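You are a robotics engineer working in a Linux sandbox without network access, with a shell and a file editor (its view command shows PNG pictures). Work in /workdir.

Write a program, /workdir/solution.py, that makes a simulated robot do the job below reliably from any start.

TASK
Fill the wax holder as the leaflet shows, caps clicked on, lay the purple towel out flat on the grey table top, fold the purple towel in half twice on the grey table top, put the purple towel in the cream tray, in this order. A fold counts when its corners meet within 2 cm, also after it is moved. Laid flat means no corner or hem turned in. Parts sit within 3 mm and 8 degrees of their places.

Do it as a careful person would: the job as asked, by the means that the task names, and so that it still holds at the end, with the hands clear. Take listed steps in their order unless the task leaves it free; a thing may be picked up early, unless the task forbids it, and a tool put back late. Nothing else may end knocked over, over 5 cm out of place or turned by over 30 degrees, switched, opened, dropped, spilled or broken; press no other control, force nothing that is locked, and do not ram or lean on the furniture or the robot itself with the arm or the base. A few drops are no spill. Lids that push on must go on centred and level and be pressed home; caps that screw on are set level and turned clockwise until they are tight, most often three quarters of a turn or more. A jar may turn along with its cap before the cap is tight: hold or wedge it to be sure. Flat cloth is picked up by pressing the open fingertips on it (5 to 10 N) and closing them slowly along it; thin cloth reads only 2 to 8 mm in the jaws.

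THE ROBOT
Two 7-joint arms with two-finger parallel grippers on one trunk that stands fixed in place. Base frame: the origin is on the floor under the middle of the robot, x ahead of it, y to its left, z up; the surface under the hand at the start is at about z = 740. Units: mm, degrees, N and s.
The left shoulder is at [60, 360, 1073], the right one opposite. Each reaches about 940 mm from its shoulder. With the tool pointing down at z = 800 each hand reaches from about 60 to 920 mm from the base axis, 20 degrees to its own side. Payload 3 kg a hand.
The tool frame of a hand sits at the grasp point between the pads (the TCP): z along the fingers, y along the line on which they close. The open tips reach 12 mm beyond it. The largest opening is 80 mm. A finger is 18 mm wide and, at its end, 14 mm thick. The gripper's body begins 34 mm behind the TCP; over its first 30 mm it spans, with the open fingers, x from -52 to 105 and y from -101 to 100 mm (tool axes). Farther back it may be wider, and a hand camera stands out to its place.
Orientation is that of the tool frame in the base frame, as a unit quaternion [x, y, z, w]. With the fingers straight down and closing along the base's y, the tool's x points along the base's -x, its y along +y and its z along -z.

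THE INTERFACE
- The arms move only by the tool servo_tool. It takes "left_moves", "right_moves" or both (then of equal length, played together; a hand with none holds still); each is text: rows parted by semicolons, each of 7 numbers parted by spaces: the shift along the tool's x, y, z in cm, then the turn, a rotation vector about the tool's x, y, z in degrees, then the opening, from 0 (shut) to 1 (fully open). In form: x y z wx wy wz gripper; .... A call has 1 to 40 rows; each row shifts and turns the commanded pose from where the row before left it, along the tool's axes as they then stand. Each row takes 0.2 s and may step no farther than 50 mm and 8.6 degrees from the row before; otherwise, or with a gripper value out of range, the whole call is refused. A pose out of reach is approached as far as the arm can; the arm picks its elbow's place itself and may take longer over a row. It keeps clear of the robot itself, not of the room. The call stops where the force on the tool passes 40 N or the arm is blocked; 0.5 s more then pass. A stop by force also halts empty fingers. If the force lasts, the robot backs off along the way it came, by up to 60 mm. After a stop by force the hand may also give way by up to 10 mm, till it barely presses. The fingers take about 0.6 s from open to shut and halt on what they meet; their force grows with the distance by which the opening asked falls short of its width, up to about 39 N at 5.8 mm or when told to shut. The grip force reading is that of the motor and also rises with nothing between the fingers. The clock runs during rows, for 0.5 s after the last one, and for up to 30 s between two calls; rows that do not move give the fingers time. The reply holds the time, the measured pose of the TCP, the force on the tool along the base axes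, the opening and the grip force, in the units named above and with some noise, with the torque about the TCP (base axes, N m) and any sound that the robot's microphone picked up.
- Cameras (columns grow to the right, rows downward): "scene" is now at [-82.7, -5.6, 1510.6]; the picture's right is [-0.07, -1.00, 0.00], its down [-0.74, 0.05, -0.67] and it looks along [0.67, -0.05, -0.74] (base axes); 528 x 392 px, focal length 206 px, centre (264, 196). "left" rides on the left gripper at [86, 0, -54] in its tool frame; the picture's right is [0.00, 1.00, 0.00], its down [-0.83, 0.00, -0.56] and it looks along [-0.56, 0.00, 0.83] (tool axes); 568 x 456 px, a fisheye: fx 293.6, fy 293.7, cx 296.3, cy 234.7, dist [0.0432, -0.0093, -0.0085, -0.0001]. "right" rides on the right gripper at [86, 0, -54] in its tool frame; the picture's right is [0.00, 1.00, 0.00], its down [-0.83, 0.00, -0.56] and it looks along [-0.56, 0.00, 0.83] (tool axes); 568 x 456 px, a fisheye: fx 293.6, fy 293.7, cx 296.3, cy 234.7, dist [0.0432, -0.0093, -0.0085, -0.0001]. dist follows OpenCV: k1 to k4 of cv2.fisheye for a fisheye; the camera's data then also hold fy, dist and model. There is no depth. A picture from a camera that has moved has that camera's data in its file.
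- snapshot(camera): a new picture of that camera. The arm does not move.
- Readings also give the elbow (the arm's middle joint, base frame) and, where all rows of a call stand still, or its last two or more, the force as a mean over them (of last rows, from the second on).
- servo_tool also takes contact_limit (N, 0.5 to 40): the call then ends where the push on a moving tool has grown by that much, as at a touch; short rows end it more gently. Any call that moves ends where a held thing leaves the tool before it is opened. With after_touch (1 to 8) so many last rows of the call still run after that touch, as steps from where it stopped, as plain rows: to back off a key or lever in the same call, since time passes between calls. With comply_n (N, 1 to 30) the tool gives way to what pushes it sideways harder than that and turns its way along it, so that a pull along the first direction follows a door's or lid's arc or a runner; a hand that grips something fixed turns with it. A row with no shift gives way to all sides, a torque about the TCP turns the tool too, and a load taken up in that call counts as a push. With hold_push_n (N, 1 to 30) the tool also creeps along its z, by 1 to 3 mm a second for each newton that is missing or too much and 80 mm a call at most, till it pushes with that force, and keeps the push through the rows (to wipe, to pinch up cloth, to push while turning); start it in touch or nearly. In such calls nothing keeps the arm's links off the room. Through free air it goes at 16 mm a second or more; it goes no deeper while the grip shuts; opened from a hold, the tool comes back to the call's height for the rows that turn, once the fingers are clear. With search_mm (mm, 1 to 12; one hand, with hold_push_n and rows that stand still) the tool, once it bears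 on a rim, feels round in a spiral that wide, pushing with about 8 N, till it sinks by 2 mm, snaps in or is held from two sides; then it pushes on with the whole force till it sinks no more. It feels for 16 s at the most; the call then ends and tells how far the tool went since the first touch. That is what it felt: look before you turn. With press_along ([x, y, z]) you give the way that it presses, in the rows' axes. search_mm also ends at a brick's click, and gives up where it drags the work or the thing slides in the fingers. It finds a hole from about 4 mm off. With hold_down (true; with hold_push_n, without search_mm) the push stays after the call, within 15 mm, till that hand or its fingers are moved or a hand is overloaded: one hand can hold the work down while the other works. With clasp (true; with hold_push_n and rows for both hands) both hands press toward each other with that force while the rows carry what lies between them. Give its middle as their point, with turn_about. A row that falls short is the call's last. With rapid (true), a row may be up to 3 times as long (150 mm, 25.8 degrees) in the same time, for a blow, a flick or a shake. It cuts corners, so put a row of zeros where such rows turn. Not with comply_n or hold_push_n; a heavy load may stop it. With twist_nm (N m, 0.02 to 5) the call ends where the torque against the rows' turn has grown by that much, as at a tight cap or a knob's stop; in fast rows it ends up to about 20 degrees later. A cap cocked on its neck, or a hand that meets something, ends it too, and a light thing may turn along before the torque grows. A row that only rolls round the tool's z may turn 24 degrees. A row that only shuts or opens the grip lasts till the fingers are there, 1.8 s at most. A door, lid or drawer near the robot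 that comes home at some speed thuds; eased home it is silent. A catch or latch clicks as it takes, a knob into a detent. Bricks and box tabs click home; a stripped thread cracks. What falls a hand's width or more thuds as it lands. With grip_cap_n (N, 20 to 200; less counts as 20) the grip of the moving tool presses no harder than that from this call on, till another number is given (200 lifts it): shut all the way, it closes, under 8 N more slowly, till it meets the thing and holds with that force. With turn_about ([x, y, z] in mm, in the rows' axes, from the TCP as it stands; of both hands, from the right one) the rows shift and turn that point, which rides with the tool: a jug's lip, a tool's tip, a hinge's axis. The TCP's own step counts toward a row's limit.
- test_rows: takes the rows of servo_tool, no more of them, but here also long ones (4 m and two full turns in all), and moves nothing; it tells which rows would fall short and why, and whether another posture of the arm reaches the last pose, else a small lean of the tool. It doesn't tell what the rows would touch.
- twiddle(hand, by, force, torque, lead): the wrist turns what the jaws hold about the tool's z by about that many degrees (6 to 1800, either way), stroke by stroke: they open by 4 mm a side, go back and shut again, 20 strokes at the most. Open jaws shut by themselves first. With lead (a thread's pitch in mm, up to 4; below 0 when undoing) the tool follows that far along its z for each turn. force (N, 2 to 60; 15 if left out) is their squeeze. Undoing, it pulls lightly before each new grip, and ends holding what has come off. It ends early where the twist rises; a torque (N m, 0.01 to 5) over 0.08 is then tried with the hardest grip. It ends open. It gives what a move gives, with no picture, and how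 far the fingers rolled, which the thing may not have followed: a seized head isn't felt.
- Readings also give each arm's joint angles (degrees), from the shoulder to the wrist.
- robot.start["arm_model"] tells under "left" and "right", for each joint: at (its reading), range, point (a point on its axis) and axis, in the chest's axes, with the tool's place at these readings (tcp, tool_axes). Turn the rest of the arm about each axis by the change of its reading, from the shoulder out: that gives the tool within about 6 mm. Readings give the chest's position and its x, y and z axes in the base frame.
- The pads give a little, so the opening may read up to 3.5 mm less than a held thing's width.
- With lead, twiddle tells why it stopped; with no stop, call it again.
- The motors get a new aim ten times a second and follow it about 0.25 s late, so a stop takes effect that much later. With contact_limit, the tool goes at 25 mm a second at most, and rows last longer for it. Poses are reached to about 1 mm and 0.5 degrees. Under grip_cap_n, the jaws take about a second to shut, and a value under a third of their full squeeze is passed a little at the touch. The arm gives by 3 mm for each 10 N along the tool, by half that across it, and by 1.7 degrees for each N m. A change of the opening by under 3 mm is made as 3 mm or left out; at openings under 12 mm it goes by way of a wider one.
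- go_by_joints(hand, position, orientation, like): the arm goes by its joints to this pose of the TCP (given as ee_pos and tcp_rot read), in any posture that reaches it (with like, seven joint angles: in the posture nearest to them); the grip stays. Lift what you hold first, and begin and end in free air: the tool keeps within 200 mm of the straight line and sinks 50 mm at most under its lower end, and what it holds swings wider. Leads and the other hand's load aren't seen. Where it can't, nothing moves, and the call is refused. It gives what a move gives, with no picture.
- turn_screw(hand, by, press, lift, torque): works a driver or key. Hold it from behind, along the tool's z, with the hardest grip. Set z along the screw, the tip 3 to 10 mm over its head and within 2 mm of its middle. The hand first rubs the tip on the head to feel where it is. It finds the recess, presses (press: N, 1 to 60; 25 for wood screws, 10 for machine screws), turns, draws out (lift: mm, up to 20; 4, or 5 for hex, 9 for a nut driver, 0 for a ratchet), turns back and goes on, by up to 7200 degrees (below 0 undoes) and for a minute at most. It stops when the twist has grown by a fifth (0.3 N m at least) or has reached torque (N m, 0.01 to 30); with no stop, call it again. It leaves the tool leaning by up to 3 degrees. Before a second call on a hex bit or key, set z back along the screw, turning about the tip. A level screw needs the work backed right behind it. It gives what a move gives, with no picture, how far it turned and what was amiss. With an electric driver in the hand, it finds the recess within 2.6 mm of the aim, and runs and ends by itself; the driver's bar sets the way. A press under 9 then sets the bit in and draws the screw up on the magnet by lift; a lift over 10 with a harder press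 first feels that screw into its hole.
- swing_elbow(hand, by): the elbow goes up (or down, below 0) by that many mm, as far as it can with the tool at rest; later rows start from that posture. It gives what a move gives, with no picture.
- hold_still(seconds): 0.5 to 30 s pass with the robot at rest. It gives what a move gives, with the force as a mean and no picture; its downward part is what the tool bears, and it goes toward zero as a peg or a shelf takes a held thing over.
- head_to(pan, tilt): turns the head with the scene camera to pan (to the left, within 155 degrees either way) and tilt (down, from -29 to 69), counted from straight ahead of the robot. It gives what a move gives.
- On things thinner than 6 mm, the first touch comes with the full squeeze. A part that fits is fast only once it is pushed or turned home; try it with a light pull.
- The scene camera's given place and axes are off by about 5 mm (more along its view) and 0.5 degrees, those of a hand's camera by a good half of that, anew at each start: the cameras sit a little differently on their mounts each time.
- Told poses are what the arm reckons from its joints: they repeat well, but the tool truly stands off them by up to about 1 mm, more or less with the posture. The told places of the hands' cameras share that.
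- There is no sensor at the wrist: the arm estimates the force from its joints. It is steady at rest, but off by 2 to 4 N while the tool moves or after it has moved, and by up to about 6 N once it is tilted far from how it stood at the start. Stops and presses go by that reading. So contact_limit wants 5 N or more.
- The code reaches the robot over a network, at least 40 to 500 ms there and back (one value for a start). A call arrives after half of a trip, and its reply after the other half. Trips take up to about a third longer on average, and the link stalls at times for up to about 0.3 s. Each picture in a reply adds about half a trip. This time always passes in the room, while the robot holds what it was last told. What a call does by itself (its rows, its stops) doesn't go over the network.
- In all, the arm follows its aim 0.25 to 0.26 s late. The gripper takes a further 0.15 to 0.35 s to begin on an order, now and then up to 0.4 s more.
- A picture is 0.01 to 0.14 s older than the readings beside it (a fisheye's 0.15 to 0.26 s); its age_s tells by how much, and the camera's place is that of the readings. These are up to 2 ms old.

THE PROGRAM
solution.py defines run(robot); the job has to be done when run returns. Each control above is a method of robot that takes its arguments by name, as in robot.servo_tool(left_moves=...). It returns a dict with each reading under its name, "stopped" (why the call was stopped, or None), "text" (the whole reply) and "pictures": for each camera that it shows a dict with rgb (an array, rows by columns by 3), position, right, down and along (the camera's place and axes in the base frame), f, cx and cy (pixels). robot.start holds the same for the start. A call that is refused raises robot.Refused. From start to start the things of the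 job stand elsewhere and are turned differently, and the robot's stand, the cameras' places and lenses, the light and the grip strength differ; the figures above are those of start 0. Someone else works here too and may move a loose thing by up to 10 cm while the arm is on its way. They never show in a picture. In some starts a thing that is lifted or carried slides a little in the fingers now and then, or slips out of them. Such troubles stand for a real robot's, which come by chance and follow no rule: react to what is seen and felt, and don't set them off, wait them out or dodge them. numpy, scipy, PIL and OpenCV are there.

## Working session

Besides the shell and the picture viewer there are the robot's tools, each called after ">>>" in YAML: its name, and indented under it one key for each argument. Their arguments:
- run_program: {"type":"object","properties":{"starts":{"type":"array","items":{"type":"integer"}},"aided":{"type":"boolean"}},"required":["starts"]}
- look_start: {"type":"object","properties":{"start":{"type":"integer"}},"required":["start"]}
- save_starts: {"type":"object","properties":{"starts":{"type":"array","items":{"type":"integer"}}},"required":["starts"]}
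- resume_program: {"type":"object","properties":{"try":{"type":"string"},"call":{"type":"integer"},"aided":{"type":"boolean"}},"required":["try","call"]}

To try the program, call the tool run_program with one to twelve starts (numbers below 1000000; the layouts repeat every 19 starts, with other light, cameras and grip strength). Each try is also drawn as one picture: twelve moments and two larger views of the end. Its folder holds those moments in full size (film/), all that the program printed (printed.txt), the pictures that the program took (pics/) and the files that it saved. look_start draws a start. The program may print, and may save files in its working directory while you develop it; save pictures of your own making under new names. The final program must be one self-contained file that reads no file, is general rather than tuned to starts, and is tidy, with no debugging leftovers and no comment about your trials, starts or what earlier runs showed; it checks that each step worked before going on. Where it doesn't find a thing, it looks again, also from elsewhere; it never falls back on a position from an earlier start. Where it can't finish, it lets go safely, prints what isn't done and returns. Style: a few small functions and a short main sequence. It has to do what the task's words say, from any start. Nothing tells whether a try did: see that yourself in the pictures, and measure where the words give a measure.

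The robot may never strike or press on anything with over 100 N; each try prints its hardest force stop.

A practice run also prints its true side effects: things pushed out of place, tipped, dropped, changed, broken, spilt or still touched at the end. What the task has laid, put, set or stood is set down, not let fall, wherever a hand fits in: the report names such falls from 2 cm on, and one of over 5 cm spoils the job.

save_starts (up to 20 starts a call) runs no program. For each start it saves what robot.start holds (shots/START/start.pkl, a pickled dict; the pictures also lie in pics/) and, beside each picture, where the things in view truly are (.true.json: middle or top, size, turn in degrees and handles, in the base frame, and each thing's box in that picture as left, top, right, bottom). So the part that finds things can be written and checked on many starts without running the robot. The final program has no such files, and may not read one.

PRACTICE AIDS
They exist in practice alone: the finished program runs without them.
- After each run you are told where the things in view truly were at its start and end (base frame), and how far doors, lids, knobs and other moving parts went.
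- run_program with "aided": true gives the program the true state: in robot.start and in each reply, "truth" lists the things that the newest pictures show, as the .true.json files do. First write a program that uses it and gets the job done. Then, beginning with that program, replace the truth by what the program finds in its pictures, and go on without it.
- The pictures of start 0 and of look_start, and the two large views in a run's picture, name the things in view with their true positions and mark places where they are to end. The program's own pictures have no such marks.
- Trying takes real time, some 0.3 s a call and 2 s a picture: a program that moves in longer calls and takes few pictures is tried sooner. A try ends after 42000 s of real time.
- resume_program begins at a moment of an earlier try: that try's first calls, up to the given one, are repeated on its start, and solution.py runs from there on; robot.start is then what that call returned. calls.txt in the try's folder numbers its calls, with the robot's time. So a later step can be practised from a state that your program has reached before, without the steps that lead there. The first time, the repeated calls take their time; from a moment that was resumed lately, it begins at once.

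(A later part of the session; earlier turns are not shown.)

```bash
cd /workdir && cat src/f_sight.py src/f_towel.py
```

```text
# ---------------------------------------------------------------- seeing the towel

TOWEL_LENGTH, TOWEL_WIDTH = 409.0, 296.0
Tip = namedtuple("Tip", "doubt index point outward")


def towel_outline(views, middle, height):
    """The towel's outline at a height above the table, counter-clockwise, a point for each millimetre."""
    grid = middle + 1.5 * np.stack(np.mgrid[-260:260, -260:260], -1)
    cloth = np.full(grid.shape[:2], 2.0)
    for view in views:
        pixels, seen = view.level_plane(grid, height)
        cloth = np.where(seen, np.minimum(cloth, sample(view.likeness("purple"), pixels)), cloth)
    points = largest_patch(ndimage.binary_closing((cloth > 0.5) & (cloth < 2), iterations=2), grid)
    if len(points) < 100:
        raise Surprise("the towel is not in view")
    points = ndimage.gaussian_filter1d(points, 1.2, axis=0, mode="wrap")
    points = points[::int(np.sign(cv2.contourArea(points.astype(np.float32), oriented=True)))]
    run = np.r_[0, np.cumsum(np.linalg.norm(np.diff(points, axis=0), axis=1))]
    return np.stack([np.interp(np.arange(run[-1] + 1), run, column) for column in points.T], 1)


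def tip_at(outline, index):
    """Judge a point of an outline as a corner of the towel: two straight hems that meet about square."""
    hems = [np.take(outline, index + way * np.arange(6, 40), 0, mode="wrap") - outline[index] for way in (1, -1)]
    doubt, runs = 0, []
    for hem in hems:
        run = unit(hem[17:].mean(0) - hem[:17].mean(0))
        aside = hem @ [run[1], -run[0]]
        doubt, runs = doubt + 4 * aside.std() + 2 * abs(aside.mean()), runs + [run]
    angle = (heading(runs[1]) - heading(runs[0])) % 360
    return Tip(doubt + max(0.6 * (angle - 90), 0.2 * (85 - angle), 0), index, outline[index], -unit(runs[0] + runs[1]))


def tips_of(outline):
    """The places where an outline may show a corner of the towel."""
    tips = [tip_at(outline, index) for index in range(len(outline))]
    doubts = np.array([tip.doubt for tip in tips])
    return [tips[i] for i in np.flatnonzero(doubts == ndimage.minimum_filter1d(doubts, 51, mode="wrap")) if doubts[i] < 50]


def bulk_at(views, tip):
    """How much the cloth at a tip stands up from the table, as a fold does and a corner doesn't."""
    inward = [about("z", turn).apply(at(-tip.outward, 0))[:2] for turn in (-20, 0, 20)]
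    spots = np.concatenate([tip.point + depth * np.array(inward) for depth in range(8, 33, 6)])
    high, low = ([view.project(np.insert(spots, 2, TABLE + height, axis=1)) for view in views] for height in (35, 5))
    filled = np.min([sample(view.likeness("purple"), pixels) for view, pixels in zip(views, high)], axis=0)
    shades = [np.log(sample(view.soft, pixels).sum(1) + 1) for view, pixels in zip(views, low)]
    return filled.mean() + 1.5 * (shades[0] - shades[-1]).std()


def corners_in(outline):
    """Where the edges of about a rectangle meet: near left, near right, far right, far left.

    The edges are read a little way from the corners, which may be bent up.
    """
    turn, corners = about("z", wrap(cv2.minAreaRect(outline.astype(np.float32))[2], 90)).as_matrix()[:2, :2], []
    for signs in ([-1, 1], [-1, -1], [1, -1], [1, 1]):
        points = outline @ turn * signs
        tip = points[points.sum(1).argmax()]
        on_edge = (tip - points < 20) & (abs(tip - points - 38) < 14)[:, ::-1]
        corner = [np.median([tip[axis], *points[on_edge[:, axis], axis]]) for axis in (0, 1)]
        corners.append(turn @ np.multiply(corner, signs))
    return np.array(corners)


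def sides_of(corners):
    """The lengths of the near, right, far and left sides."""
    return np.linalg.norm(np.roll(corners, -1, 0) - corners, axis=1)


def ahead_of(corners):
    return unit(corners[2:].sum(0) - corners[:2].sum(0))


def doubt_at(outline, point):
    return tip_at(outline, np.linalg.norm(outline - point, axis=1).argmin()).doubt


def area_of(outline):
    """The share of the whole towel that an outline takes in."""
    return cv2.contourArea(outline.astype(np.float32)) / TOWEL_LENGTH / TOWEL_WIDTH


def lies_flat(outline):
    """Whether an outline is that of the whole towel, long side ahead, with no corner or hem turned in."""
    corners = corners_in(outline)
    return (area_of(outline) > 0.975 and max(doubt_at(outline, corner) for corner in corners) < 25
            and np.allclose(sides_of(corners), [TOWEL_WIDTH - 2, TOWEL_LENGTH + 3] * 2, atol=17))


# ---------------------------------------------------------------- handling the towel

AHEAD, ACROSS = np.eye(3)[:2]
PINCH_LEVEL = TABLE + 15
# The course that lays the hanging towel toward the robot: how far ahead of the near hem's place, and how high.
COURSE = [(440, 1180), (440, 1155), (300, 1050), (185, 950), (97, 850), (60, 795), (40, 768)]
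Corner = namedtuple("Corner", "hand tip hem")


def leaning(hand, pos, rot, most=55):
    """A pose of the tool, leant ahead or back as little as lets the arm reach it with ease."""
    poses = [(abs(angle), Pose(pos, about("y", angle) * rot)) for angle in sorted(range(-most, most + 1, 5), key=abs)]
    return min(poses, key=lambda pose: 1.5 * pose[0] + strain(hand, pose[1]))[1]


def lane_of(bench):
    """The right and left bounds of the free stretch of table between the tray and the holder."""
    return bench.tray.apply(TRAY.skin)[:, 1].max(), bench.holder.apply(HOLDER.skin)[:, 1].min()


def leaflet_foot(bench, y):
    """How far ahead the towel can lie at a place in the lane."""
    ends = bench.leaflet.apply(LEAFLET.solids[0].corners[[2, 1]])
    return np.interp([y - TOWEL_WIDTH / 2, y + TOWEL_WIDTH / 2], ends[:, 1], ends[:, 0]).min()


def far_limit(bench, y):
    """How far ahead the upright hands can work at a place in the lane."""
    return min(745, leaflet_foot(bench, y) - 105)


def towel_place(bench):
    """Where the middle of the flat towel's near hem is to lie, for the hands to work on it most easily."""
    right, left = lane_of(bench)
    spaces, options = [bench.space(hand=hand) for hand in SIDE], []
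    for y in np.arange(right + 155, max(left - 150, right + 160), 8):
        x, far = min(max(bench.corner[0] + 20, 300), leaflet_foot(bench, y) - TOWEL_LENGTH - 3), far_limit(bench, y)
        costs = [space.cost(Pose(np.array([ahead, y + side * 125, z]), facing(-90 * side)), 50)
                 for space, side in zip(spaces, SIDE.values())
                 for ahead, z in ((x + 15, 760), (x + 60, 795), (x + 100, 850), (far - 90, 850), (far - 35, 772))]
        options.append((np.minimum(costs, 200).sum() + abs(y) / 5 + max(0, right + 195 - y), x, y))
    return np.array(min(options)[1:])


def carry(bench, ways, **limits):
    """Move hands that hold the towel."""
    arrived = bench.rig.move(ways, **{"step": 18, **limits})
    if not all(bench.rig.holds(hand) for hand in ways):
        raise Surprise("the towel slipped out")
    return arrived


def look_down(bench):
    """The views of both hands from above the towel."""
    rig, above = bench.rig, at(np.clip(bench.towel, [400, -330], [720, 250]), 1000)

    def hover():
        rig.move({hand: [Way(at(rig.pos(hand), max(rig.pos(hand)[2], 950))),
                         Way(*leaning(hand, above + 110 * side * ACROSS, facing(-90 * side, -10)), 80)]
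                  for hand, side in SIDE.items()})

    hover()
    for hand in SIDE:
        if rig.wound(hand, 70):
            bench.park(hand)
            hover()
    return [rig.look(hand) for hand in SIDE]


def overlook(bench, height=4):
    """Find the towel's outline at a height above the table."""
    for _ in range(3):
        middle, bench.views = bench.towel, look_down(bench)
        outline = towel_outline(bench.views, middle, height)
        bench.towel = (outline.min(0) + outline.max(0)) / 2
        if np.linalg.norm(bench.towel - middle) < 70:
            break
    return outline


def release(bench, hands, opening, onward=np.zeros(3)):
    """Open the jaws, the trailing finger at rest, and leave upward, brushing the hem onward."""
    rig = bench.rig
    stops = [(opening / 2, 0), (opening / 2, 0), (opening / 2, 0), (opening / 2, 12), (55, 20), (55, 85)]
    rig.move({hand: [Way(*leaning(hand, rig.pos(hand) + by * onward + lift * UP, rig.rot(hand), 20 * (lift > 0)), opening)
                     for by, lift in stops] for hand in hands}, step=20)


def slide(bench, starts, ways):
    """Press on the cloth with the open fingertips and slide it over the table."""
    rig, hands = bench.rig, list(starts)
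    if rig.move({hand: [Way(*start.raised(130), 80), Way(*start.raised(20))] for hand, start in starts.items()}):
        rig.move({hand: [Way(*start)] for hand, start in starts.items()}, step=5, contact_limit=6)
        rig.stay(hands, rows=4, hold_push_n=4)
        rig.move({hand: [Way(at(way.pos, rig.pos(hand)[2]), way.rot) for way in ways[hand]] for hand in hands},
                 step=12, turn=6, hold_push_n=4)
        release(bench, hands, 80)


def pinch(bench, tools, opening, push, least=0, outward=None):
    """Press the open fingertips on the cloth and shut them along it; tell whether all hands hold enough of it.

    Where a finger comes to stand on a heap, the hand leans till the outward one is down on the table.
    """
    rig, hands = bench.rig, list(tools)
    if not rig.move({hand: [Way(*tool.raised(70), opening), Way(*tool.raised(30))] for hand, tool in tools.items()}):
        return False
    rig.move({hand: [Way(*tool)] for hand, tool in tools.items()}, step=5, contact_limit=10)
    rig.stay(hands, rows=4, hold_push_n=push)
    for hand, tool in tools.items():
        heap = min(18, rig.pos(hand)[2] - tool.pos[2])
        if outward is not None and heap > 3:
            lean = np.degrees((heap + 2) / opening) * np.sign(tool.rot.apply(ACROSS)[:2] @ outward)
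            rig.move({hand: [Way(rig.pos(hand) - 0.3 * heap * UP, tool.rot * about("x", lean))]}, turn=4)
            rig.stay([hand], rows=4, hold_push_n=push)
    rig.stay(hands, 0, hold_push_n=push)
    rig.move({hand: [Way(tool.pos + 22 * UP)] for hand, tool in tools.items()}, step=10)
    rig.stay(hands, 0)
    if all(rig.holds(hand) and rig.width(hand) > least for hand in hands):
        return True
    release(bench, hands, opening)


def corner_pinch(tip, turn, tilt):
    """The pose of the tool at a corner, turned from its bisector toward one of the hems."""
    inward = heading(tip.outward) + 180
    return Pose(at(tip.point, PINCH_LEVEL) + about("z", inward + turn / 4).apply([29, 0, 0]), facing(inward + turn, tilt))


def corner_pinches(bench, hand, tip, hem):
    """Turns and tilts with which a hand can take a corner, the best first; hem is 1 or -1 for the hem to close across."""
    space, options = bench.space(hand=hand), []
    for turn, tilt in product((-60, -45, -30, 30, 45, 60), range(-30, 41, 10)):
        cost = space.cost(corner_pinch(tip, turn, tilt).raised(4), 60)
        options.append((cost + abs(tilt) + 2 * min(abs(turn + 45 * hem), 50), turn, tilt))
    return ranked(options)


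def choose_corners(bench, outline, tried):
    """The likeliest two corners of a short hem, the far one first; failing that, one corner to draw the towel out by.

    What was tried before on a towel that lay much the same way counts for less.
    """
    options, corners = [], {hand: [] for hand in SIDE}
    for tip in tips_of(outline):
        doubt = tip.doubt + 16 * bulk_at(bench.views, tip) + 30 * (tip.point[0] < bench.corner[0])
        for hand, hem in product(SIDE, (1, -1)):
            for cost, _, _ in corner_pinches(bench, hand, tip, hem)[:1]:
                corners[hand].append((doubt + cost / 12, Corner(hand, tip, hem)))
                options.append((doubt + cost / 12 + 65, [Corner(hand, tip, hem)]))
    for (one, left), (other, right) in product(*corners.values()):
        length, span = left.hem * (right.tip.index - left.tip.index) % len(outline), left.tip.point - right.tip.point
        if left.hem != right.hem and np.linalg.norm(span) > 170 and span[1] > -0.2 * abs(span[0]):
            misfit = max((length - 295) / 5, (275 - length) / 8, 0)
            options.append((one + other + misfit + 4 * right.hem, [left, right][::1 if span[0] > 0 else -1]))

    def mark(chosen):
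        return np.r_[np.mean([corner.tip.point for corner in chosen], axis=0), 100 * len(chosen), 1000 * area_of(outline)]

    options = [(cost + 30 * sum(np.allclose(mark(chosen), old, atol=40) for old in tried), chosen) for cost, chosen in options]
    if not options:
        raise Surprise("the towel can't be reached")
    tried.append(mark(ranked(options)[0][1]))
    return ranked(options)[0][1]


def approach(rig, hand, tool):
    return [Way(at(rig.pos(hand), 915)), Way(at(tool.pos, 915), tool.rot, 52), Way(at(tool.pos, 840)), Way(*tool)]


def clear_pinch(bench, hand, tip, hem, among):
    """The first of the best pinches at a corner that the arm reaches, with room to spare beside the other arm."""
    rig = bench.rig
    spare = 25 * rig.holds(OTHER[hand]) * SIDE[OTHER[hand]] * ACROSS
    for _, *grip in corner_pinches(bench, hand, tip, hem)[:among]:
        tool = corner_pinch(tip, *grip)
        if rig.can(hand, approach(rig, hand, Pose(tool.pos + spare, tool.rot))):
            return grip


def take_corner(bench, hand, tip, hem):
    """Pinch a corner, with a fresh close look before each try."""
    rig = bench.rig
    for opening in (52, 58, 46):
        grip = clear_pinch(bench, hand, tip, hem, 15)
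        if grip is None or not rig.move({hand: approach(rig, hand, corner_pinch(tip, *grip))[:-1]}):
            break
        tips = tips_of(towel_outline([rig.look(hand)], tip.point, 6))
        again = min(tips, key=lambda one: one.doubt + np.linalg.norm(one.point - tip.point) / 2, default=None)
        if again is None or np.linalg.norm(again.point - tip.point) > 55:
            break
        tip, swing = again, wrap(heading(again.outward) - heading(tip.outward))
        tool = corner_pinch(tip, grip[0] - swing + np.clip(swing, -15, 15), grip[1])
        if pinch(bench, {hand: tool}, opening, 7, outward=tip.outward):
            return
    raise Surprise("the towel's corner can't be taken")


def make_room(bench, corner):
    """Swing and lean the hand that holds one corner aside, as far as the other hand needs for the next."""
    hand, pivot = OTHER[corner.hand], at(corner.tip.point, 805)
    needed = corner_pinch(corner.tip, *corner_pinches(bench, *corner)[0][1:])
    hem, space = 0.95 * (at(bench.rig.pos(hand), 805) - pivot), bench.space(hand=hand)
    for swing in (0, 15, 30, 50, 75):
        swung, options = about("z", np.clip(wrap(90 * SIDE[hand] - heading(hem)), -swing, swing)).apply(hem), []
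        for twist, lean in product((-25, 0, 25), (0, 12, 24)):
            aside = leaning(hand, pivot + swung, about("x", -lean * SIDE[hand]) * facing(heading(-swung) + twist), 20)
            room = min(gap(BODY, needed.raised(by).inv().apply(aside.apply(HAND.skin))) for by in (0, 80, 160))
            options.append((space.cost(aside, 20) + abs(lean - min(swing, 24)) / 2 + 3 * max(0, 45 - room), aside))
        for cost, aside in ranked(options)[:1]:
            if cost < 60 + swing and carry(bench, {hand: [Way(*aside)]}) and clear_pinch(bench, *corner, 3):
                return


def take_corners(bench, corners):
    bench.park(OTHER[corners[0].hand])
    take_corner(bench, *corners[0])
    for corner in corners[1:]:
        make_room(bench, corner)
        take_corner(bench, *corner)


def draw_nearer(bench, outline):
    """Slide a spread towel whose best corners lie too far ahead toward the robot; tell whether that was needed."""
    corners = corners_in(outline)
    near_flaw, _, far_flaw, _ = abs(sides_of(corners) - TOWEL_WIDTH) + [
        doubt_at(outline, corners[i]) + doubt_at(outline, corners[i - 3]) for i in range(4)]
    y = corners[2:, 1].mean()
    by = corners[2:, 0].max() - far_limit(bench, y) - 35
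    if by < 15 or far_flaw > min(45, near_flaw - 15) or area_of(outline) < 0.6:
        return False
    starts = {hand: Pose(np.array([far_limit(bench, y) - 5, y + 85 * side, PINCH_LEVEL]), facing(-90 * side))
              for hand, side in SIDE.items()}
    slide(bench, starts, {hand: [Way(start.pos - by * AHEAD)] for hand, start in starts.items()})
    return True


def abreast(hands, x, y, z, span):
    """Ways that hold the towel's corners side by side, with the jaws across the hem, as far ahead as they reach."""
    ways = {hand: Way(*leaning(hand, np.array([x, y + SIDE[hand] * span / 2, z]), facing(-90 * SIDE[hand])))
            for hand in hands}
    if x > 700 and max(strain(hand, way) for hand, way in ways.items()) > 28:
        return abreast(hands, x - 10, y, z, span)
    return ways


def in_step(stops):
    """Each hand's ways, from a list of stops for the hands together."""
    return {hand: [stop[hand] for stop in stops] for hand in stops[0]}


def hang(bench, hands):
    """Lift the held corners till the towel hangs, and stretch the hem between them; return the hands' span."""
    rig, y, span = bench.rig, bench.place[1], 190 * (len(hands) - 1)
    x = np.clip(bench.place[0] + 200, 500, 620)
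    lifted, ends = {hand: Way(at(rig.pos(hand), 900), rig.rot(hand)) for hand in hands}, abreast(hands, x, y, 1180, span)
    half = {hand: path(hand, lifted[hand], [ends[hand]], np.inf, np.inf, 2)[0] for hand in hands}
    middle = np.mean([way.pos for way in half.values()], axis=0)
    half = {hand: Way(middle + max(span / 2, np.linalg.norm(way.pos - middle)) * unit(way.pos - middle), way.rot)
            for hand, way in half.items()}
    close = np.linalg.norm(lifted[hands[0]].pos - lifted[hands[-1]].pos) < span - 20
    if carry(bench, in_step([lifted, half]), **{"contact_limit": 15} if close else {}) and carry(bench, in_step([ends])) and span:
        carry(bench, in_step([abreast(hands, x, y, 1180, 290)]), step=2, contact_limit=5)
        span = rig.pos("left")[1] - rig.pos("right")[1] - 6
    return span


def lay_down(bench):
    """Lay what the hands hold of the towel at its place, drawing it toward the robot."""
    for _ in SIDE:
        hands = [hand for hand in SIDE if bench.rig.holds(hand)]
        if not hands:
            return
        x, y = bench.place
        with looking_again():
            if len(hands) == 1:
                bench.park(OTHER[hands[0]])
            span = hang(bench, hands)
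            stops = [abreast(hands, min(x + ahead, 945 if span else 860), y, z, span) for ahead, z in COURSE]
            if not (carry(bench, in_step(stops), step=15) or carry(bench, in_step(stops[-3:]))):
                carry(bench, {hand: [Way(at(bench.rig.pos(hand), 790))] for hand in hands})
            release(bench, hands, 26, -AHEAD)
            bench.towel = np.array([x + TOWEL_LENGTH / 2, y])


def lay_flat(bench):
    """Lay the towel out, again if need be, till it is flat; return its outline."""
    tried = []
    for _ in range(22):
        with looking_again():
            outline = overlook(bench)
            if lies_flat(outline):
                return outline
            if draw_nearer(bench, outline):
                outline = overlook(bench)
            take_corners(bench, choose_corners(bench, outline, tried))
        lay_down(bench)
    raise Failed("the towel does not lie flat")
```

```bash
cd /workdir && cat src/e_holder.py
```

```text
# ---------------------------------------------------------------- the table

# Where the hands look over the table from: x, y, yaw and tilt.
STATIONS = [(540, 330, 0, -15), (720, 380, 0, -10), (680, 200, -90, -15), (700, 300, -170, -20),
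            (560, 520, -90, -15), (500, 120, -30, -15), (640, -20, -30, -10), (800, 150, -20, 0)]
PARKED = {hand: np.array([480, 520 * side, HIGH]) for hand, side in SIDE.items()}
Hold = namedtuple("Hold", "hand part pose width unfit first_seen")


class Part:
    def __init__(self, kind, seat):
        self.kind, self.seat = kind, standing(seat[0], seat[1], 0, seat[2])
        self.pose, self.placed, self.snapped = None, False, not kind.hollow


class Bench:
    """What is known of the things on the table, and the one hand that works among them at a time."""

    def __init__(self, rig):
        self.rig, self.hand = rig, "right"
        self.parts = [Part(*step) for step in STEPS]
        self.corner = self.holder = self.leaflet = self.tray = self.hold = self.towel = self.place = None
        self.cloth, self.views = np.zeros((0, 3)), []

    def tool(self):
        return self.rig.tool(self.hand)

    def load(self):
        """The kind and the pose in the tool frame of what the working hand holds, as a list."""
        return [(self.hold.part.kind, self.hold.pose)] if self.hold and self.hold.hand == self.hand else []

    def things(self, without=()):
        found = [(HOLDER, self.holder), (LEAFLET, self.leaflet), (TRAY, self.tray)]
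        for part in self.parts:
            pose = self.holder * part.seat if part.placed else part.pose
            found.append((part.kind, None if part in without else pose))
        return [(kind, pose) for kind, pose in found if pose is not None and kind not in without]

    def in_view(self, without=()):
        """The things that may hide something in a picture, the held part too."""
        return self.things(without) + [(kind, self.tool() * pose) for kind, pose in self.load()]

    def space(self, without=(), hand=None):
        points = [pose.apply(kind.skin) for kind, pose in self.things(without)]
        return Space(hand or self.hand, np.concatenate([self.cloth, *points]))

    def filled_holder(self):
        return Kind("holder", HOLDER.solids + [solid.shifted(part.seat.pos) for part in self.parts if part.placed
                                               for solid in part.kind.solids])

    def base_of(self, part):
        """The part that a cap goes on."""
        return next((other for other in self.parts[:self.parts.index(part)]
                     if np.allclose(other.seat.pos[:2], part.seat.pos[:2])), None)

    def route_to(self, end, opening=None):
        ways = self.space().route(self.tool(), end, *[pose.apply(kind.skin) for kind, pose in self.load()])
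        return [ways[0], ways[1]._replace(opening=opening), *ways[2:]]

    def move(self, ways, **limits):
        arrived = self.rig.move({self.hand: ways}, **limits)
        if self.load() and self.rig.width(self.hand) < 5:
            self.hold = None
            self.rig.wait(3)
            raise Surprise("the part slipped out")
        return arrived

    def follow(self, ways, **limits):
        if not self.move(ways, **limits):
            raise Surprise("the hand did not arrive")

    def rise(self):
        self.move([Way(self.tool().pos + 30 * UP)], step=8)
        self.move([Way(at(self.tool().pos, max(self.tool().pos[2], ABOVE_PARTS + 25)))])

    def park(self, hand):
        """Take a hand to its side, keeping low on the way so as to pass under the other arm."""
        self.hand = hand
        ways = self.route_to(Pose(at(PARKED[hand], ABOVE_PARTS + 25), facing()))
        self.move([*ways[:-1], Way(PARKED[hand])])
        if not self.load():
            self.rig.unwind(hand)

    def use(self, hand):
        """Give the table to one hand; the other waits at its side."""
        if np.linalg.norm(self.rig.pos(OTHER[hand]) - PARKED[OTHER[hand]]) > 30:
            self.park(OTHER[hand])
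        self.hand = hand
        if self.rig.wound(hand) and not self.load():
            self.park(hand)

    def look_from(self, tool):
        """A picture from a pose, or from above it where there is no room."""
        self.move(self.route_to(tool, None if self.load() else 80)[:None if self.space().cost(tool, 80) < 25 else -1])
        return self.rig.look(self.hand)

    def views_from(self, stations, height=HIGH):
        return [self.look_from(Pose(at(place, height), facing(yaw, tilt))) for *place, yaw, tilt in stations]


def calibrated(views, holder, things=(), slack=ON_TABLE):
    """Learn how a camera sits on its hand from its views of the holder; return the holder's pose."""
    for _ in range(3):
        holder, score, _ = fit(views, HOLDER, holder, things, slack, calibrate=True)
    if score > 0.5:
        return holder
    views[0].mount[:] = 0


def calibrate_right(bench):
    for height in (950, 1000, HIGH):
        bench.use("right")
        out = (bench.holder.pos - SHOULDER["right"]) * [1, 1, 0]
        short = max(150, np.linalg.norm(out) - 700)
        x, y, _ = bench.holder.pos - short * unit(out)
        tilt = heading([height - 720, short + 86]) - 48
        views = bench.views_from([(x, y, heading(out) + turn, tilt) for turn in (-55, 0, 55)], height)
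        if calibrated(views, bench.holder, bench.things([HOLDER]), np.zeros(6)):
            return
        survey(bench)
    raise Failed("the right hand's camera does not show the holder")


def find_tray(bench):
    """Find the tray by its light floor and its rim."""
    bench.use("right")
    x, views = max(bench.corner[0] + 230, 440), []
    for y in (-380, -260, -500):
        views += bench.views_from([(x, y, 0, -25), (x - 40, y + 50, 90, -25)])
        light = evidence(views, "white", 4) * (room_on_table(bench.corner, bench.things([TRAY])) > 24)
        outline = largest_patch(light > 0.35 * ndimage.uniform_filter(light, 25).max(), GRID)
        middle, sides, yaw = cv2.minAreaRect(outline.astype(np.float32))
        found = fit(views, TRAY, standing(*middle, wrap(yaw + 90 * (sides[0] < sides[1]), 180)))
        if np.allclose(sorted(sides), [215, 260], atol=40) and found.score > 0.25:
            bench.tray = found.pose
            return
    raise Failed("the tray can't be found")


def survey(bench, thorough=False, calibrate=False):
    """Find the holder and all things round it afresh, from more places if one of them is missing."""
    bench.use("left")
    for stations in (STATIONS[:4], STATIONS, STATIONS[3:])[thorough:]:
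        views = bench.views_from(stations)
        missing = find_fixtures(bench, views)
        if calibrate and not missing:
            x, y = max(bench.holder.pos[0], 420), bench.holder.pos[1]
            near = bench.views_from([(x, y, -120, -10), (x, y, -10, -10)], ABOVE_PARTS + 15)
            bench.holder = calibrated(views + near, bench.holder)
        missing = missing or ("holder" if bench.holder is None else find_parts(bench, views))
        if not missing:
            return
    raise Failed("the %s can't be found" % missing)


def find_fixtures(bench, views):
    """Find the table's edge, the towel, the leaflet and the holder; name what is missing."""
    if bench.corner is None:
        bench.corner = table_corner(views)
    bench.cloth = np.concatenate([
        np.insert(GRID[::3, ::3][evidence(views, "purple", height)[::3, ::3] > 0.6], 2, TABLE + height, axis=1)
        for height in LEVELS[:4]])
    leaflet, holder = search(views, LEAFLET, bench.corner, count=5), search(views, bench.filled_holder(), bench.corner)
    if leaflet.score > 0.25:
        bench.leaflet = leaflet.pose
    if holder.score > 0.35:
        bench.holder = holder.pose
    return "holder" if holder.score <= 0.35 else "leaflet" if bench.leaflet is None else None


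def find_parts(bench, views):
    """Find the loose parts, the tall ones first; name one that is missing."""
    loose = [part for part in bench.parts if not part.placed and not (bench.hold and bench.hold.part is part)]
    for part in loose:
        part.pose = None
    for part in sorted(loose[::-1], key=lambda part: -part.kind.height):
        for kind, least in [(part.kind, 0.55 if part.kind.hollow else 0.4)] + [(CAP.rim, 0.62)] * (part.kind is CAP):
            found = search(views, kind, bench.corner, bench.things())
            if found.score > least:
                part.pose = found.pose
                break
    if loose and loose[0].pose is None and not bench.hold:
        loose[0].placed = on_its_seat(bench, loose[0], views)
    return next((part.kind.name for part in loose if part.pose is None and not part.placed), None)


def on_its_seat(bench, part, views):
    """Whether the views show the part where it belongs."""
    seat, kind = bench.holder * part.seat, part.kind.in_shade
    found = fit(views, kind, seat, bench.things([part]), slack=[1, 1, 2, 1, 1, 1])
    off = (seat.inv() * found.pose).apply(kind.middle) - kind.middle
    return found.score > 0.3 and np.linalg.norm(off) < 4


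# ---------------------------------------------------------------- the holder

def free_spots(bench, part, hand):
    """A few roomy places on the table within easy reach of the left hand and of the given one."""
    room = room_on_table(bench.corner, bench.things([part]))
    room = np.minimum(room, cKDTree(np.r_[bench.cloth[:, :2], [[0, 0]]]).query(GRID)[0])
    awkward = sum(abs(np.linalg.norm(GRID - SHOULDER[one][:2], axis=2) - 560).clip(130) for one in ("left", hand))
    worth = room.clip(max=120) + room / 100 - awkward / 3
    peaks = np.argwhere((worth == ndimage.maximum_filter(worth, 15)) & (room > 45))
    return [GRID[tuple(peak)] for peak in sorted(peaks, key=lambda peak: -worth[tuple(peak)])[:3]]


def best_hand(bench, part):
    """The hand that reaches a part's seat most easily, and at what cost."""
    options = []
    for hand, extra in (("left", 0), ("right", 45)):
        space, seat = bench.space([part, bench.base_of(part)], hand), bench.holder * part.seat
        for grip in ways_to_hold(part.kind):
            if not grip.unfit and grip.cost + extra < min(options, default=[150])[0]:
                seatings = space.seatings(part.kind, grip.tool.inv(), grip.width, seat)
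                options += [(grip.cost + cost + extra, hand) for cost, _ in seatings[:1]]
    return min(options, default=(np.inf, "left"))


def placings(bench, part, held, width, unfit, spots, detour):
    """Where the tool can leave a held part: on its seat or, dearer, on the table for a better grip."""
    seats = [] if unfit else bench.space([part, bench.base_of(part)]).seatings(
        part.kind, held, width, bench.holder * part.seat)
    tables = bench.space([part]).set_downs(part.kind, held, width, spots)
    return [(cost, tool, True) for cost, tool in seats[:3]] + [(cost + detour, tool, False) for cost, tool in tables[:2]]


def choose_grip(bench, part):
    """The easiest grip with which an arm can also go on to put the part down."""
    least, seater = best_hand(bench, part)
    if np.isinf(least):
        raise Failed("the place of the %s can't be reached" % part.kind.name)
    spots = free_spots(bench, part, seater)[:1 if part.pose.tilt() < 45 else 3]
    for hand in sorted(SIDE, key=lambda hand: hand != seater):
        grips, plans = ranked(bench.space([part], hand).grips(part.kind, part.pose)), []
        if grips:
            bench.use(hand)
        for grip in grips:
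            options = placings(bench, part, grip.tool.inv() * part.pose, grip.width, grip.unfit, spots, least + 110)
            plans += [(grip.cost + cost, grip, tool) for cost, tool, _ in options]
        for _, grip, tool in ranked(plans)[:40]:
            load = (grip.tool.inv() * part.pose).apply(part.kind.skin)
            if bench.rig.can(hand, bench.route_to(grip.tool) + bench.space([part]).route(grip.tool, tool, load)):
                return grip
    shove(bench, part)
    raise Surprise("the %s had to be moved" % part.kind.name)


def touch(bench, tool):
    """Lower the shut fingertips on what stands below a pose."""
    bench.follow(bench.route_to(tool.raised(30), 0))
    bench.move([Way(*tool.raised(-4))], step=3, contact_limit=6)


def shoves(bench, part):
    """Ways to slide a low part under the fingertips to where it can be gripped, the best first."""
    points, options = part.pose.apply(part.kind.skin), []
    top = at(part.pose.apply(part.kind.solids[0].corners.mean(0)), points[:, 2].max() + 12)
    room, axis = room_on_table(bench.corner, bench.things([part])), heading(part.pose.rot.apply(UP))
    for hand, turn, by in product(SIDE, range(0, 360, 180 if part.kind.round else 45), (40, 100, 160)):
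        space, shifts = bench.space([part], hand), np.linspace(0, about("z", axis + turn).apply([by, 0, 0]), by // 30 + 1)
        if top[2] < TABLE + 60 and room_at(room, points + shifts[1:, None]).min() > 0:
            for cost, rot in ranked((max(space.cost(Pose(top + shift, rot), 0) for shift in shifts), rot)
                                    for rot in map(facing, axis + np.arange(0, 360, 22.5)))[:1]:
                grips = space.grips(part.kind, Pose(part.pose.pos + shifts[-1], part.pose.rot))
                cost += min([grip.cost for grip in grips] + [500]) - 2 * room_at(room, top + shifts)[-1].clip(max=110)
                options.append((cost, hand, Pose(top, rot), shifts[-1]))
    return ranked(options)


def shove(bench, part):
    for _, hand, tool, shift in shoves(bench, part)[:1]:
        bench.use(hand)
        touch(bench, tool)
        bench.move([Way(bench.tool().pos + shift)], step=8, hold_push_n=5)
        return bench.rise()
    raise Failed("the %s can't be reached" % part.kind.name)


def find_open_end(bench, part):
    """Tell from close by which way round a fallen cap lies: its open end shows a rim and is darker inside."""
    options = []
    for pose in (part.pose, part.pose * Pose(2 * part.kind.middle, UPSIDE_DOWN)):
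        mouth, score = -pose.rot.apply(UP), 0.25
        if mouth[2] > -0.5:
            eye = at(pose.pos + 110 * mouth, TABLE + 75)
            tools = [Pose(eye + about("z", yaw).apply([86, 0, 0]), facing(yaw, -20 * mouth[2]))
                     for yaw in heading(-mouth) + np.array([0, -45, 45])]
            hand, tool = min(product(SIDE, tools), key=lambda one: strain(*one) + 20 * (one[0] != bench.hand))
            bench.use(hand)
            view = bench.look_from(tool)
            score = fit([view], part.kind.rim, pose, bench.things([part]), slack=[1, 1, 0, 0, 0, 1], reaches=(4, 2)).score
            score += 0.1 * np.log(view.level / (1 + sample(view.soft, view.project([pose.pos])).max()))
        options.append((-score, pose))
    part.pose = ranked(options)[0][1]


def held_pose(view, kind, pose):
    """A gripped part's pose in the tool frame, as the hand's camera sees it."""
    found = fit([view], kind.in_shade, view.tool * pose, slack=[0.5, 0.5, 0.5, 0, 0, 0], reaches=(6, 3, 2))
    return view.tool.inv() * found.pose


def slide_of(view, kind, pose):
    """How far a gripped part has slid from a pose, down or along the fingers, in the tool frame."""
    start = view.tool * pose
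    fits = [fit([view], kind.in_shade, frame * nudge([0, 0, by, 0, 0, 0]) * frame.inv() * start,
                slack=[0.1, 0.1, 1, 0, 0, 0], frame=frame, reaches=(4, 2))
            for frame in (Pose(start.pos, DOWN), view.tool) for by in range(0, 31, 3)]
    best = max(fits, key=lambda found: found.score)
    slide = view.tool.rot.inv().apply(best.pose.pos - start.pos)
    return slide * (best.score > fits[0].score + 0.1 or np.linalg.norm(fits[0].pose.pos - best.pose.pos) < 2)


def pick_up(bench, part):
    grip = choose_grip(bench, part)
    rig, hand, kind = bench.rig, bench.hand, part.kind
    top = part.pose.apply(kind.skin)[:, 2].max()
    bench.follow(bench.route_to(grip.tool.raised(top + 30 - grip.tool.pos[2]), grip.width + 14))
    found = fit([rig.look(hand)], CAP.rim if kind is CAP and part.pose.tilt() > 135 else kind, part.pose,
                bench.things([part]), slack=[5, 5, 0, 0, 0, 5 * (lying(part.pose) or not kind.round)])
    if found.score < 0.3 or np.linalg.norm(found.pose.pos - part.pose.pos) > 8:
        raise Surprise("the %s is not where it was" % kind.name)
    aim = found.pose * part.pose.inv() * grip.tool
    bench.follow([Way(at(aim.pos, rig.pos(hand)[2]), aim.rot), Way(aim.pos)], contact_limit=8)
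    rig.stay([hand], 0)
    if abs(rig.width(hand) - grip.width) > 4:
        rig.stay([hand], grip.width + 14)
        raise Surprise("the %s is not in the jaws" % kind.name)
    view = rig.look(hand)
    off = aim.inv() * view.tool
    held = (aim * nudge(np.r_[off.pos, off.rot.as_rotvec(degrees=True)] * [1, 0, 1, 0, 1, 0])).inv() * found.pose
    bench.hold = Hold(hand, part, held, grip.width, grip.unfit, held_pose(view, kind, held))
    part.pose = None


def note_sliding(bench, view):
    hold = bench.hold
    slide = slide_of(view, hold.part.kind, hold.first_seen)
    if np.linalg.norm(slide) > 2:
        shift = Pose(slide, Rotation.identity())
        bench.hold = hold._replace(pose=shift * hold.pose, first_seen=shift * hold.first_seen)


def let_go(bench, room):
    bench.rig.stay([bench.hand], bench.hold.width + room)
    bench.hold = None
    bench.rise()


def set_on_table(bench, tool):
    bench.follow(bench.route_to(tool.raised(25)))
    bench.move([Way(*tool.raised(-5))], step=3, contact_limit=6)
    let_go(bench, 20)


def seen_seat(bench, part, view):
    """Where the part is to go, from a close view of the holder and, for a cap, of the part below it."""
    found = fit([view], HOLDER, bench.holder, bench.in_view([HOLDER]), slack=[5, 5, 0, 0, 0, 3])
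    if found.seen > 15:
        if found.score < 0.4 or np.linalg.norm(found.pose.pos - bench.holder.pos) > 10:
            raise Surprise("the holder is not where it was")
        bench.holder = found.pose
    base = bench.base_of(part)
    if not base:
        return bench.holder * part.seat
    below = fit([view], base.kind, bench.holder * base.seat, bench.in_view([base]),
                slack=[0.3, 0.3, 0, 0, 0, 0.5], reaches=(4, 2))
    return below.pose * base.seat.inv() * part.seat


def aim_at(seat, hold, tool):
    """The pose of the tool, turned as little as may be, that puts the held part on the seat."""
    spin = heading((seat.inv() * tool * hold.pose).rot.apply([1, 0, 0]))
    return seat * standing(0, 0, spin if hold.part.kind.round else spin - wrap(spin, 180), 0) * hold.pose.inv()


def lower_in(bench, part, tool):
    """Lower the held part onto its seat, trying a little aside where it meets a rim."""
    rig, base = bench.rig, bench.base_of(part)
    rim = (base.seat.pos[2] + base.kind.height if base else HOLDER.height) - part.seat.pos[2]
    for aside in ((0, 0), (0, 0), (1.6, 0), (-1.6, 0), (0, 1.6), (0, -1.6), (3.2, 0), (-3.2, 0)):
        bench.follow([Way(*tool.raised(rim + 6))], step=15)
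        tool = aim_at(seen_seat(bench, part, rig.look(bench.hand)), bench.hold, tool)
        aim = Pose(tool.pos + about("z", heading(tool.rot.apply([1, 0, 0]))).apply([*aside, 0]), tool.rot)
        bench.follow([Way(*aim.raised(rim + 4))])
        bench.move([Way(*aim.raised(-2))], step=3, contact_limit=9)
        if bench.tool().pos[2] < tool.pos[2] + (rim - 4 if base else 8):
            return
        bench.move([Way(at(bench.tool().pos, tool.pos[2] + rim + 35))], step=10)
        note_sliding(bench, rig.look(bench.hand))
        tool = aim_at(bench.holder * part.seat, bench.hold, tool)
    bench.hold = bench.hold._replace(unfit=True)
    raise Surprise("the %s does not go in" % part.kind.name)


def press(bench, force):
    """Press straight down; tell whether a cap snapped home."""
    snapped = bench.rig.heard("snap")
    bench.rig.stay([bench.hand], rows=8, hold_push_n=force, press_along=bench.tool().rot.inv().apply(-UP).tolist())
    return snapped or bench.rig.heard("snap")


def put_down(bench):
    """Put the held part on its seat or, where this grip does not allow that, on the table."""
    hand, part, held, width, unfit, _ = bench.hold
    bench.use(hand)
    least, seater = best_hand(bench, part)
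    options = ranked(placings(bench, part, held, width, unfit, free_spots(bench, part, seater), min(least, 150) + 110))
    tool, seated = next(((tool, seated) for _, tool, seated in options if bench.rig.can(hand, bench.route_to(tool))),
                        (None, False))
    if tool is None:
        raise Failed("there is no place for the %s" % part.kind.name)
    bench.follow(bench.route_to(tool)[:-1])
    view = bench.rig.look(hand)
    note_sliding(bench, view)
    if not seated:
        set_on_table(bench, (tool * held * bench.hold.pose.inv()))
        return survey(bench)
    lower_in(bench, part, aim_at(seen_seat(bench, part, view), bench.hold, tool))
    part.snapped = part.snapped or press(bench, 26)
    let_go(bench, 8)
    part.placed = on_its_seat(bench, part, [bench.rig.look(hand)]) or not part.snapped
    if not part.placed:
        raise Surprise("the %s does not sit right" % part.kind.name)


def press_cap_home(bench, part):
    """Press a cap that was not heard to snap with the shut fingertips, and feel whether it is home."""
    bench.use(best_hand(bench, part)[1])
    tips, proud = Pose((part.kind.height + 12) * UP, facing()), np.inf
    for _, tool in bench.space([part, bench.base_of(part)]).seatings(part.kind, tips.inv(), 0, bench.holder * part.seat)[:1]:
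        touch(bench, tool)
        press(bench, 30)
        proud = bench.tool().pos[2] - tool.pos[2]
        bench.rise()
    part.placed = part.snapped = abs(proud) < 2.5
    if not part.placed:
        raise Surprise("the %s does not sit right" % part.kind.name)


def fill_holder(bench):
    for part in bench.parts:
        lost = False
        for attempt in range(12):
            try:
                if lost:
                    lost = survey(bench, thorough=True)
                if not part.placed:
                    if not bench.hold:
                        if part.kind.hollow and (attempt or lying(part.pose)):
                            find_open_end(bench, part)
                        pick_up(bench, part)
                    put_down(bench)
                if part.placed and not part.snapped:
                    press_cap_home(bench, part)
            except Surprise as surprise:
                print("looking again:", surprise)
                lost = True
            if part.placed and part.snapped:
                break
        else:
            raise Failed("the %s is not in its place" % part.kind.name)
```

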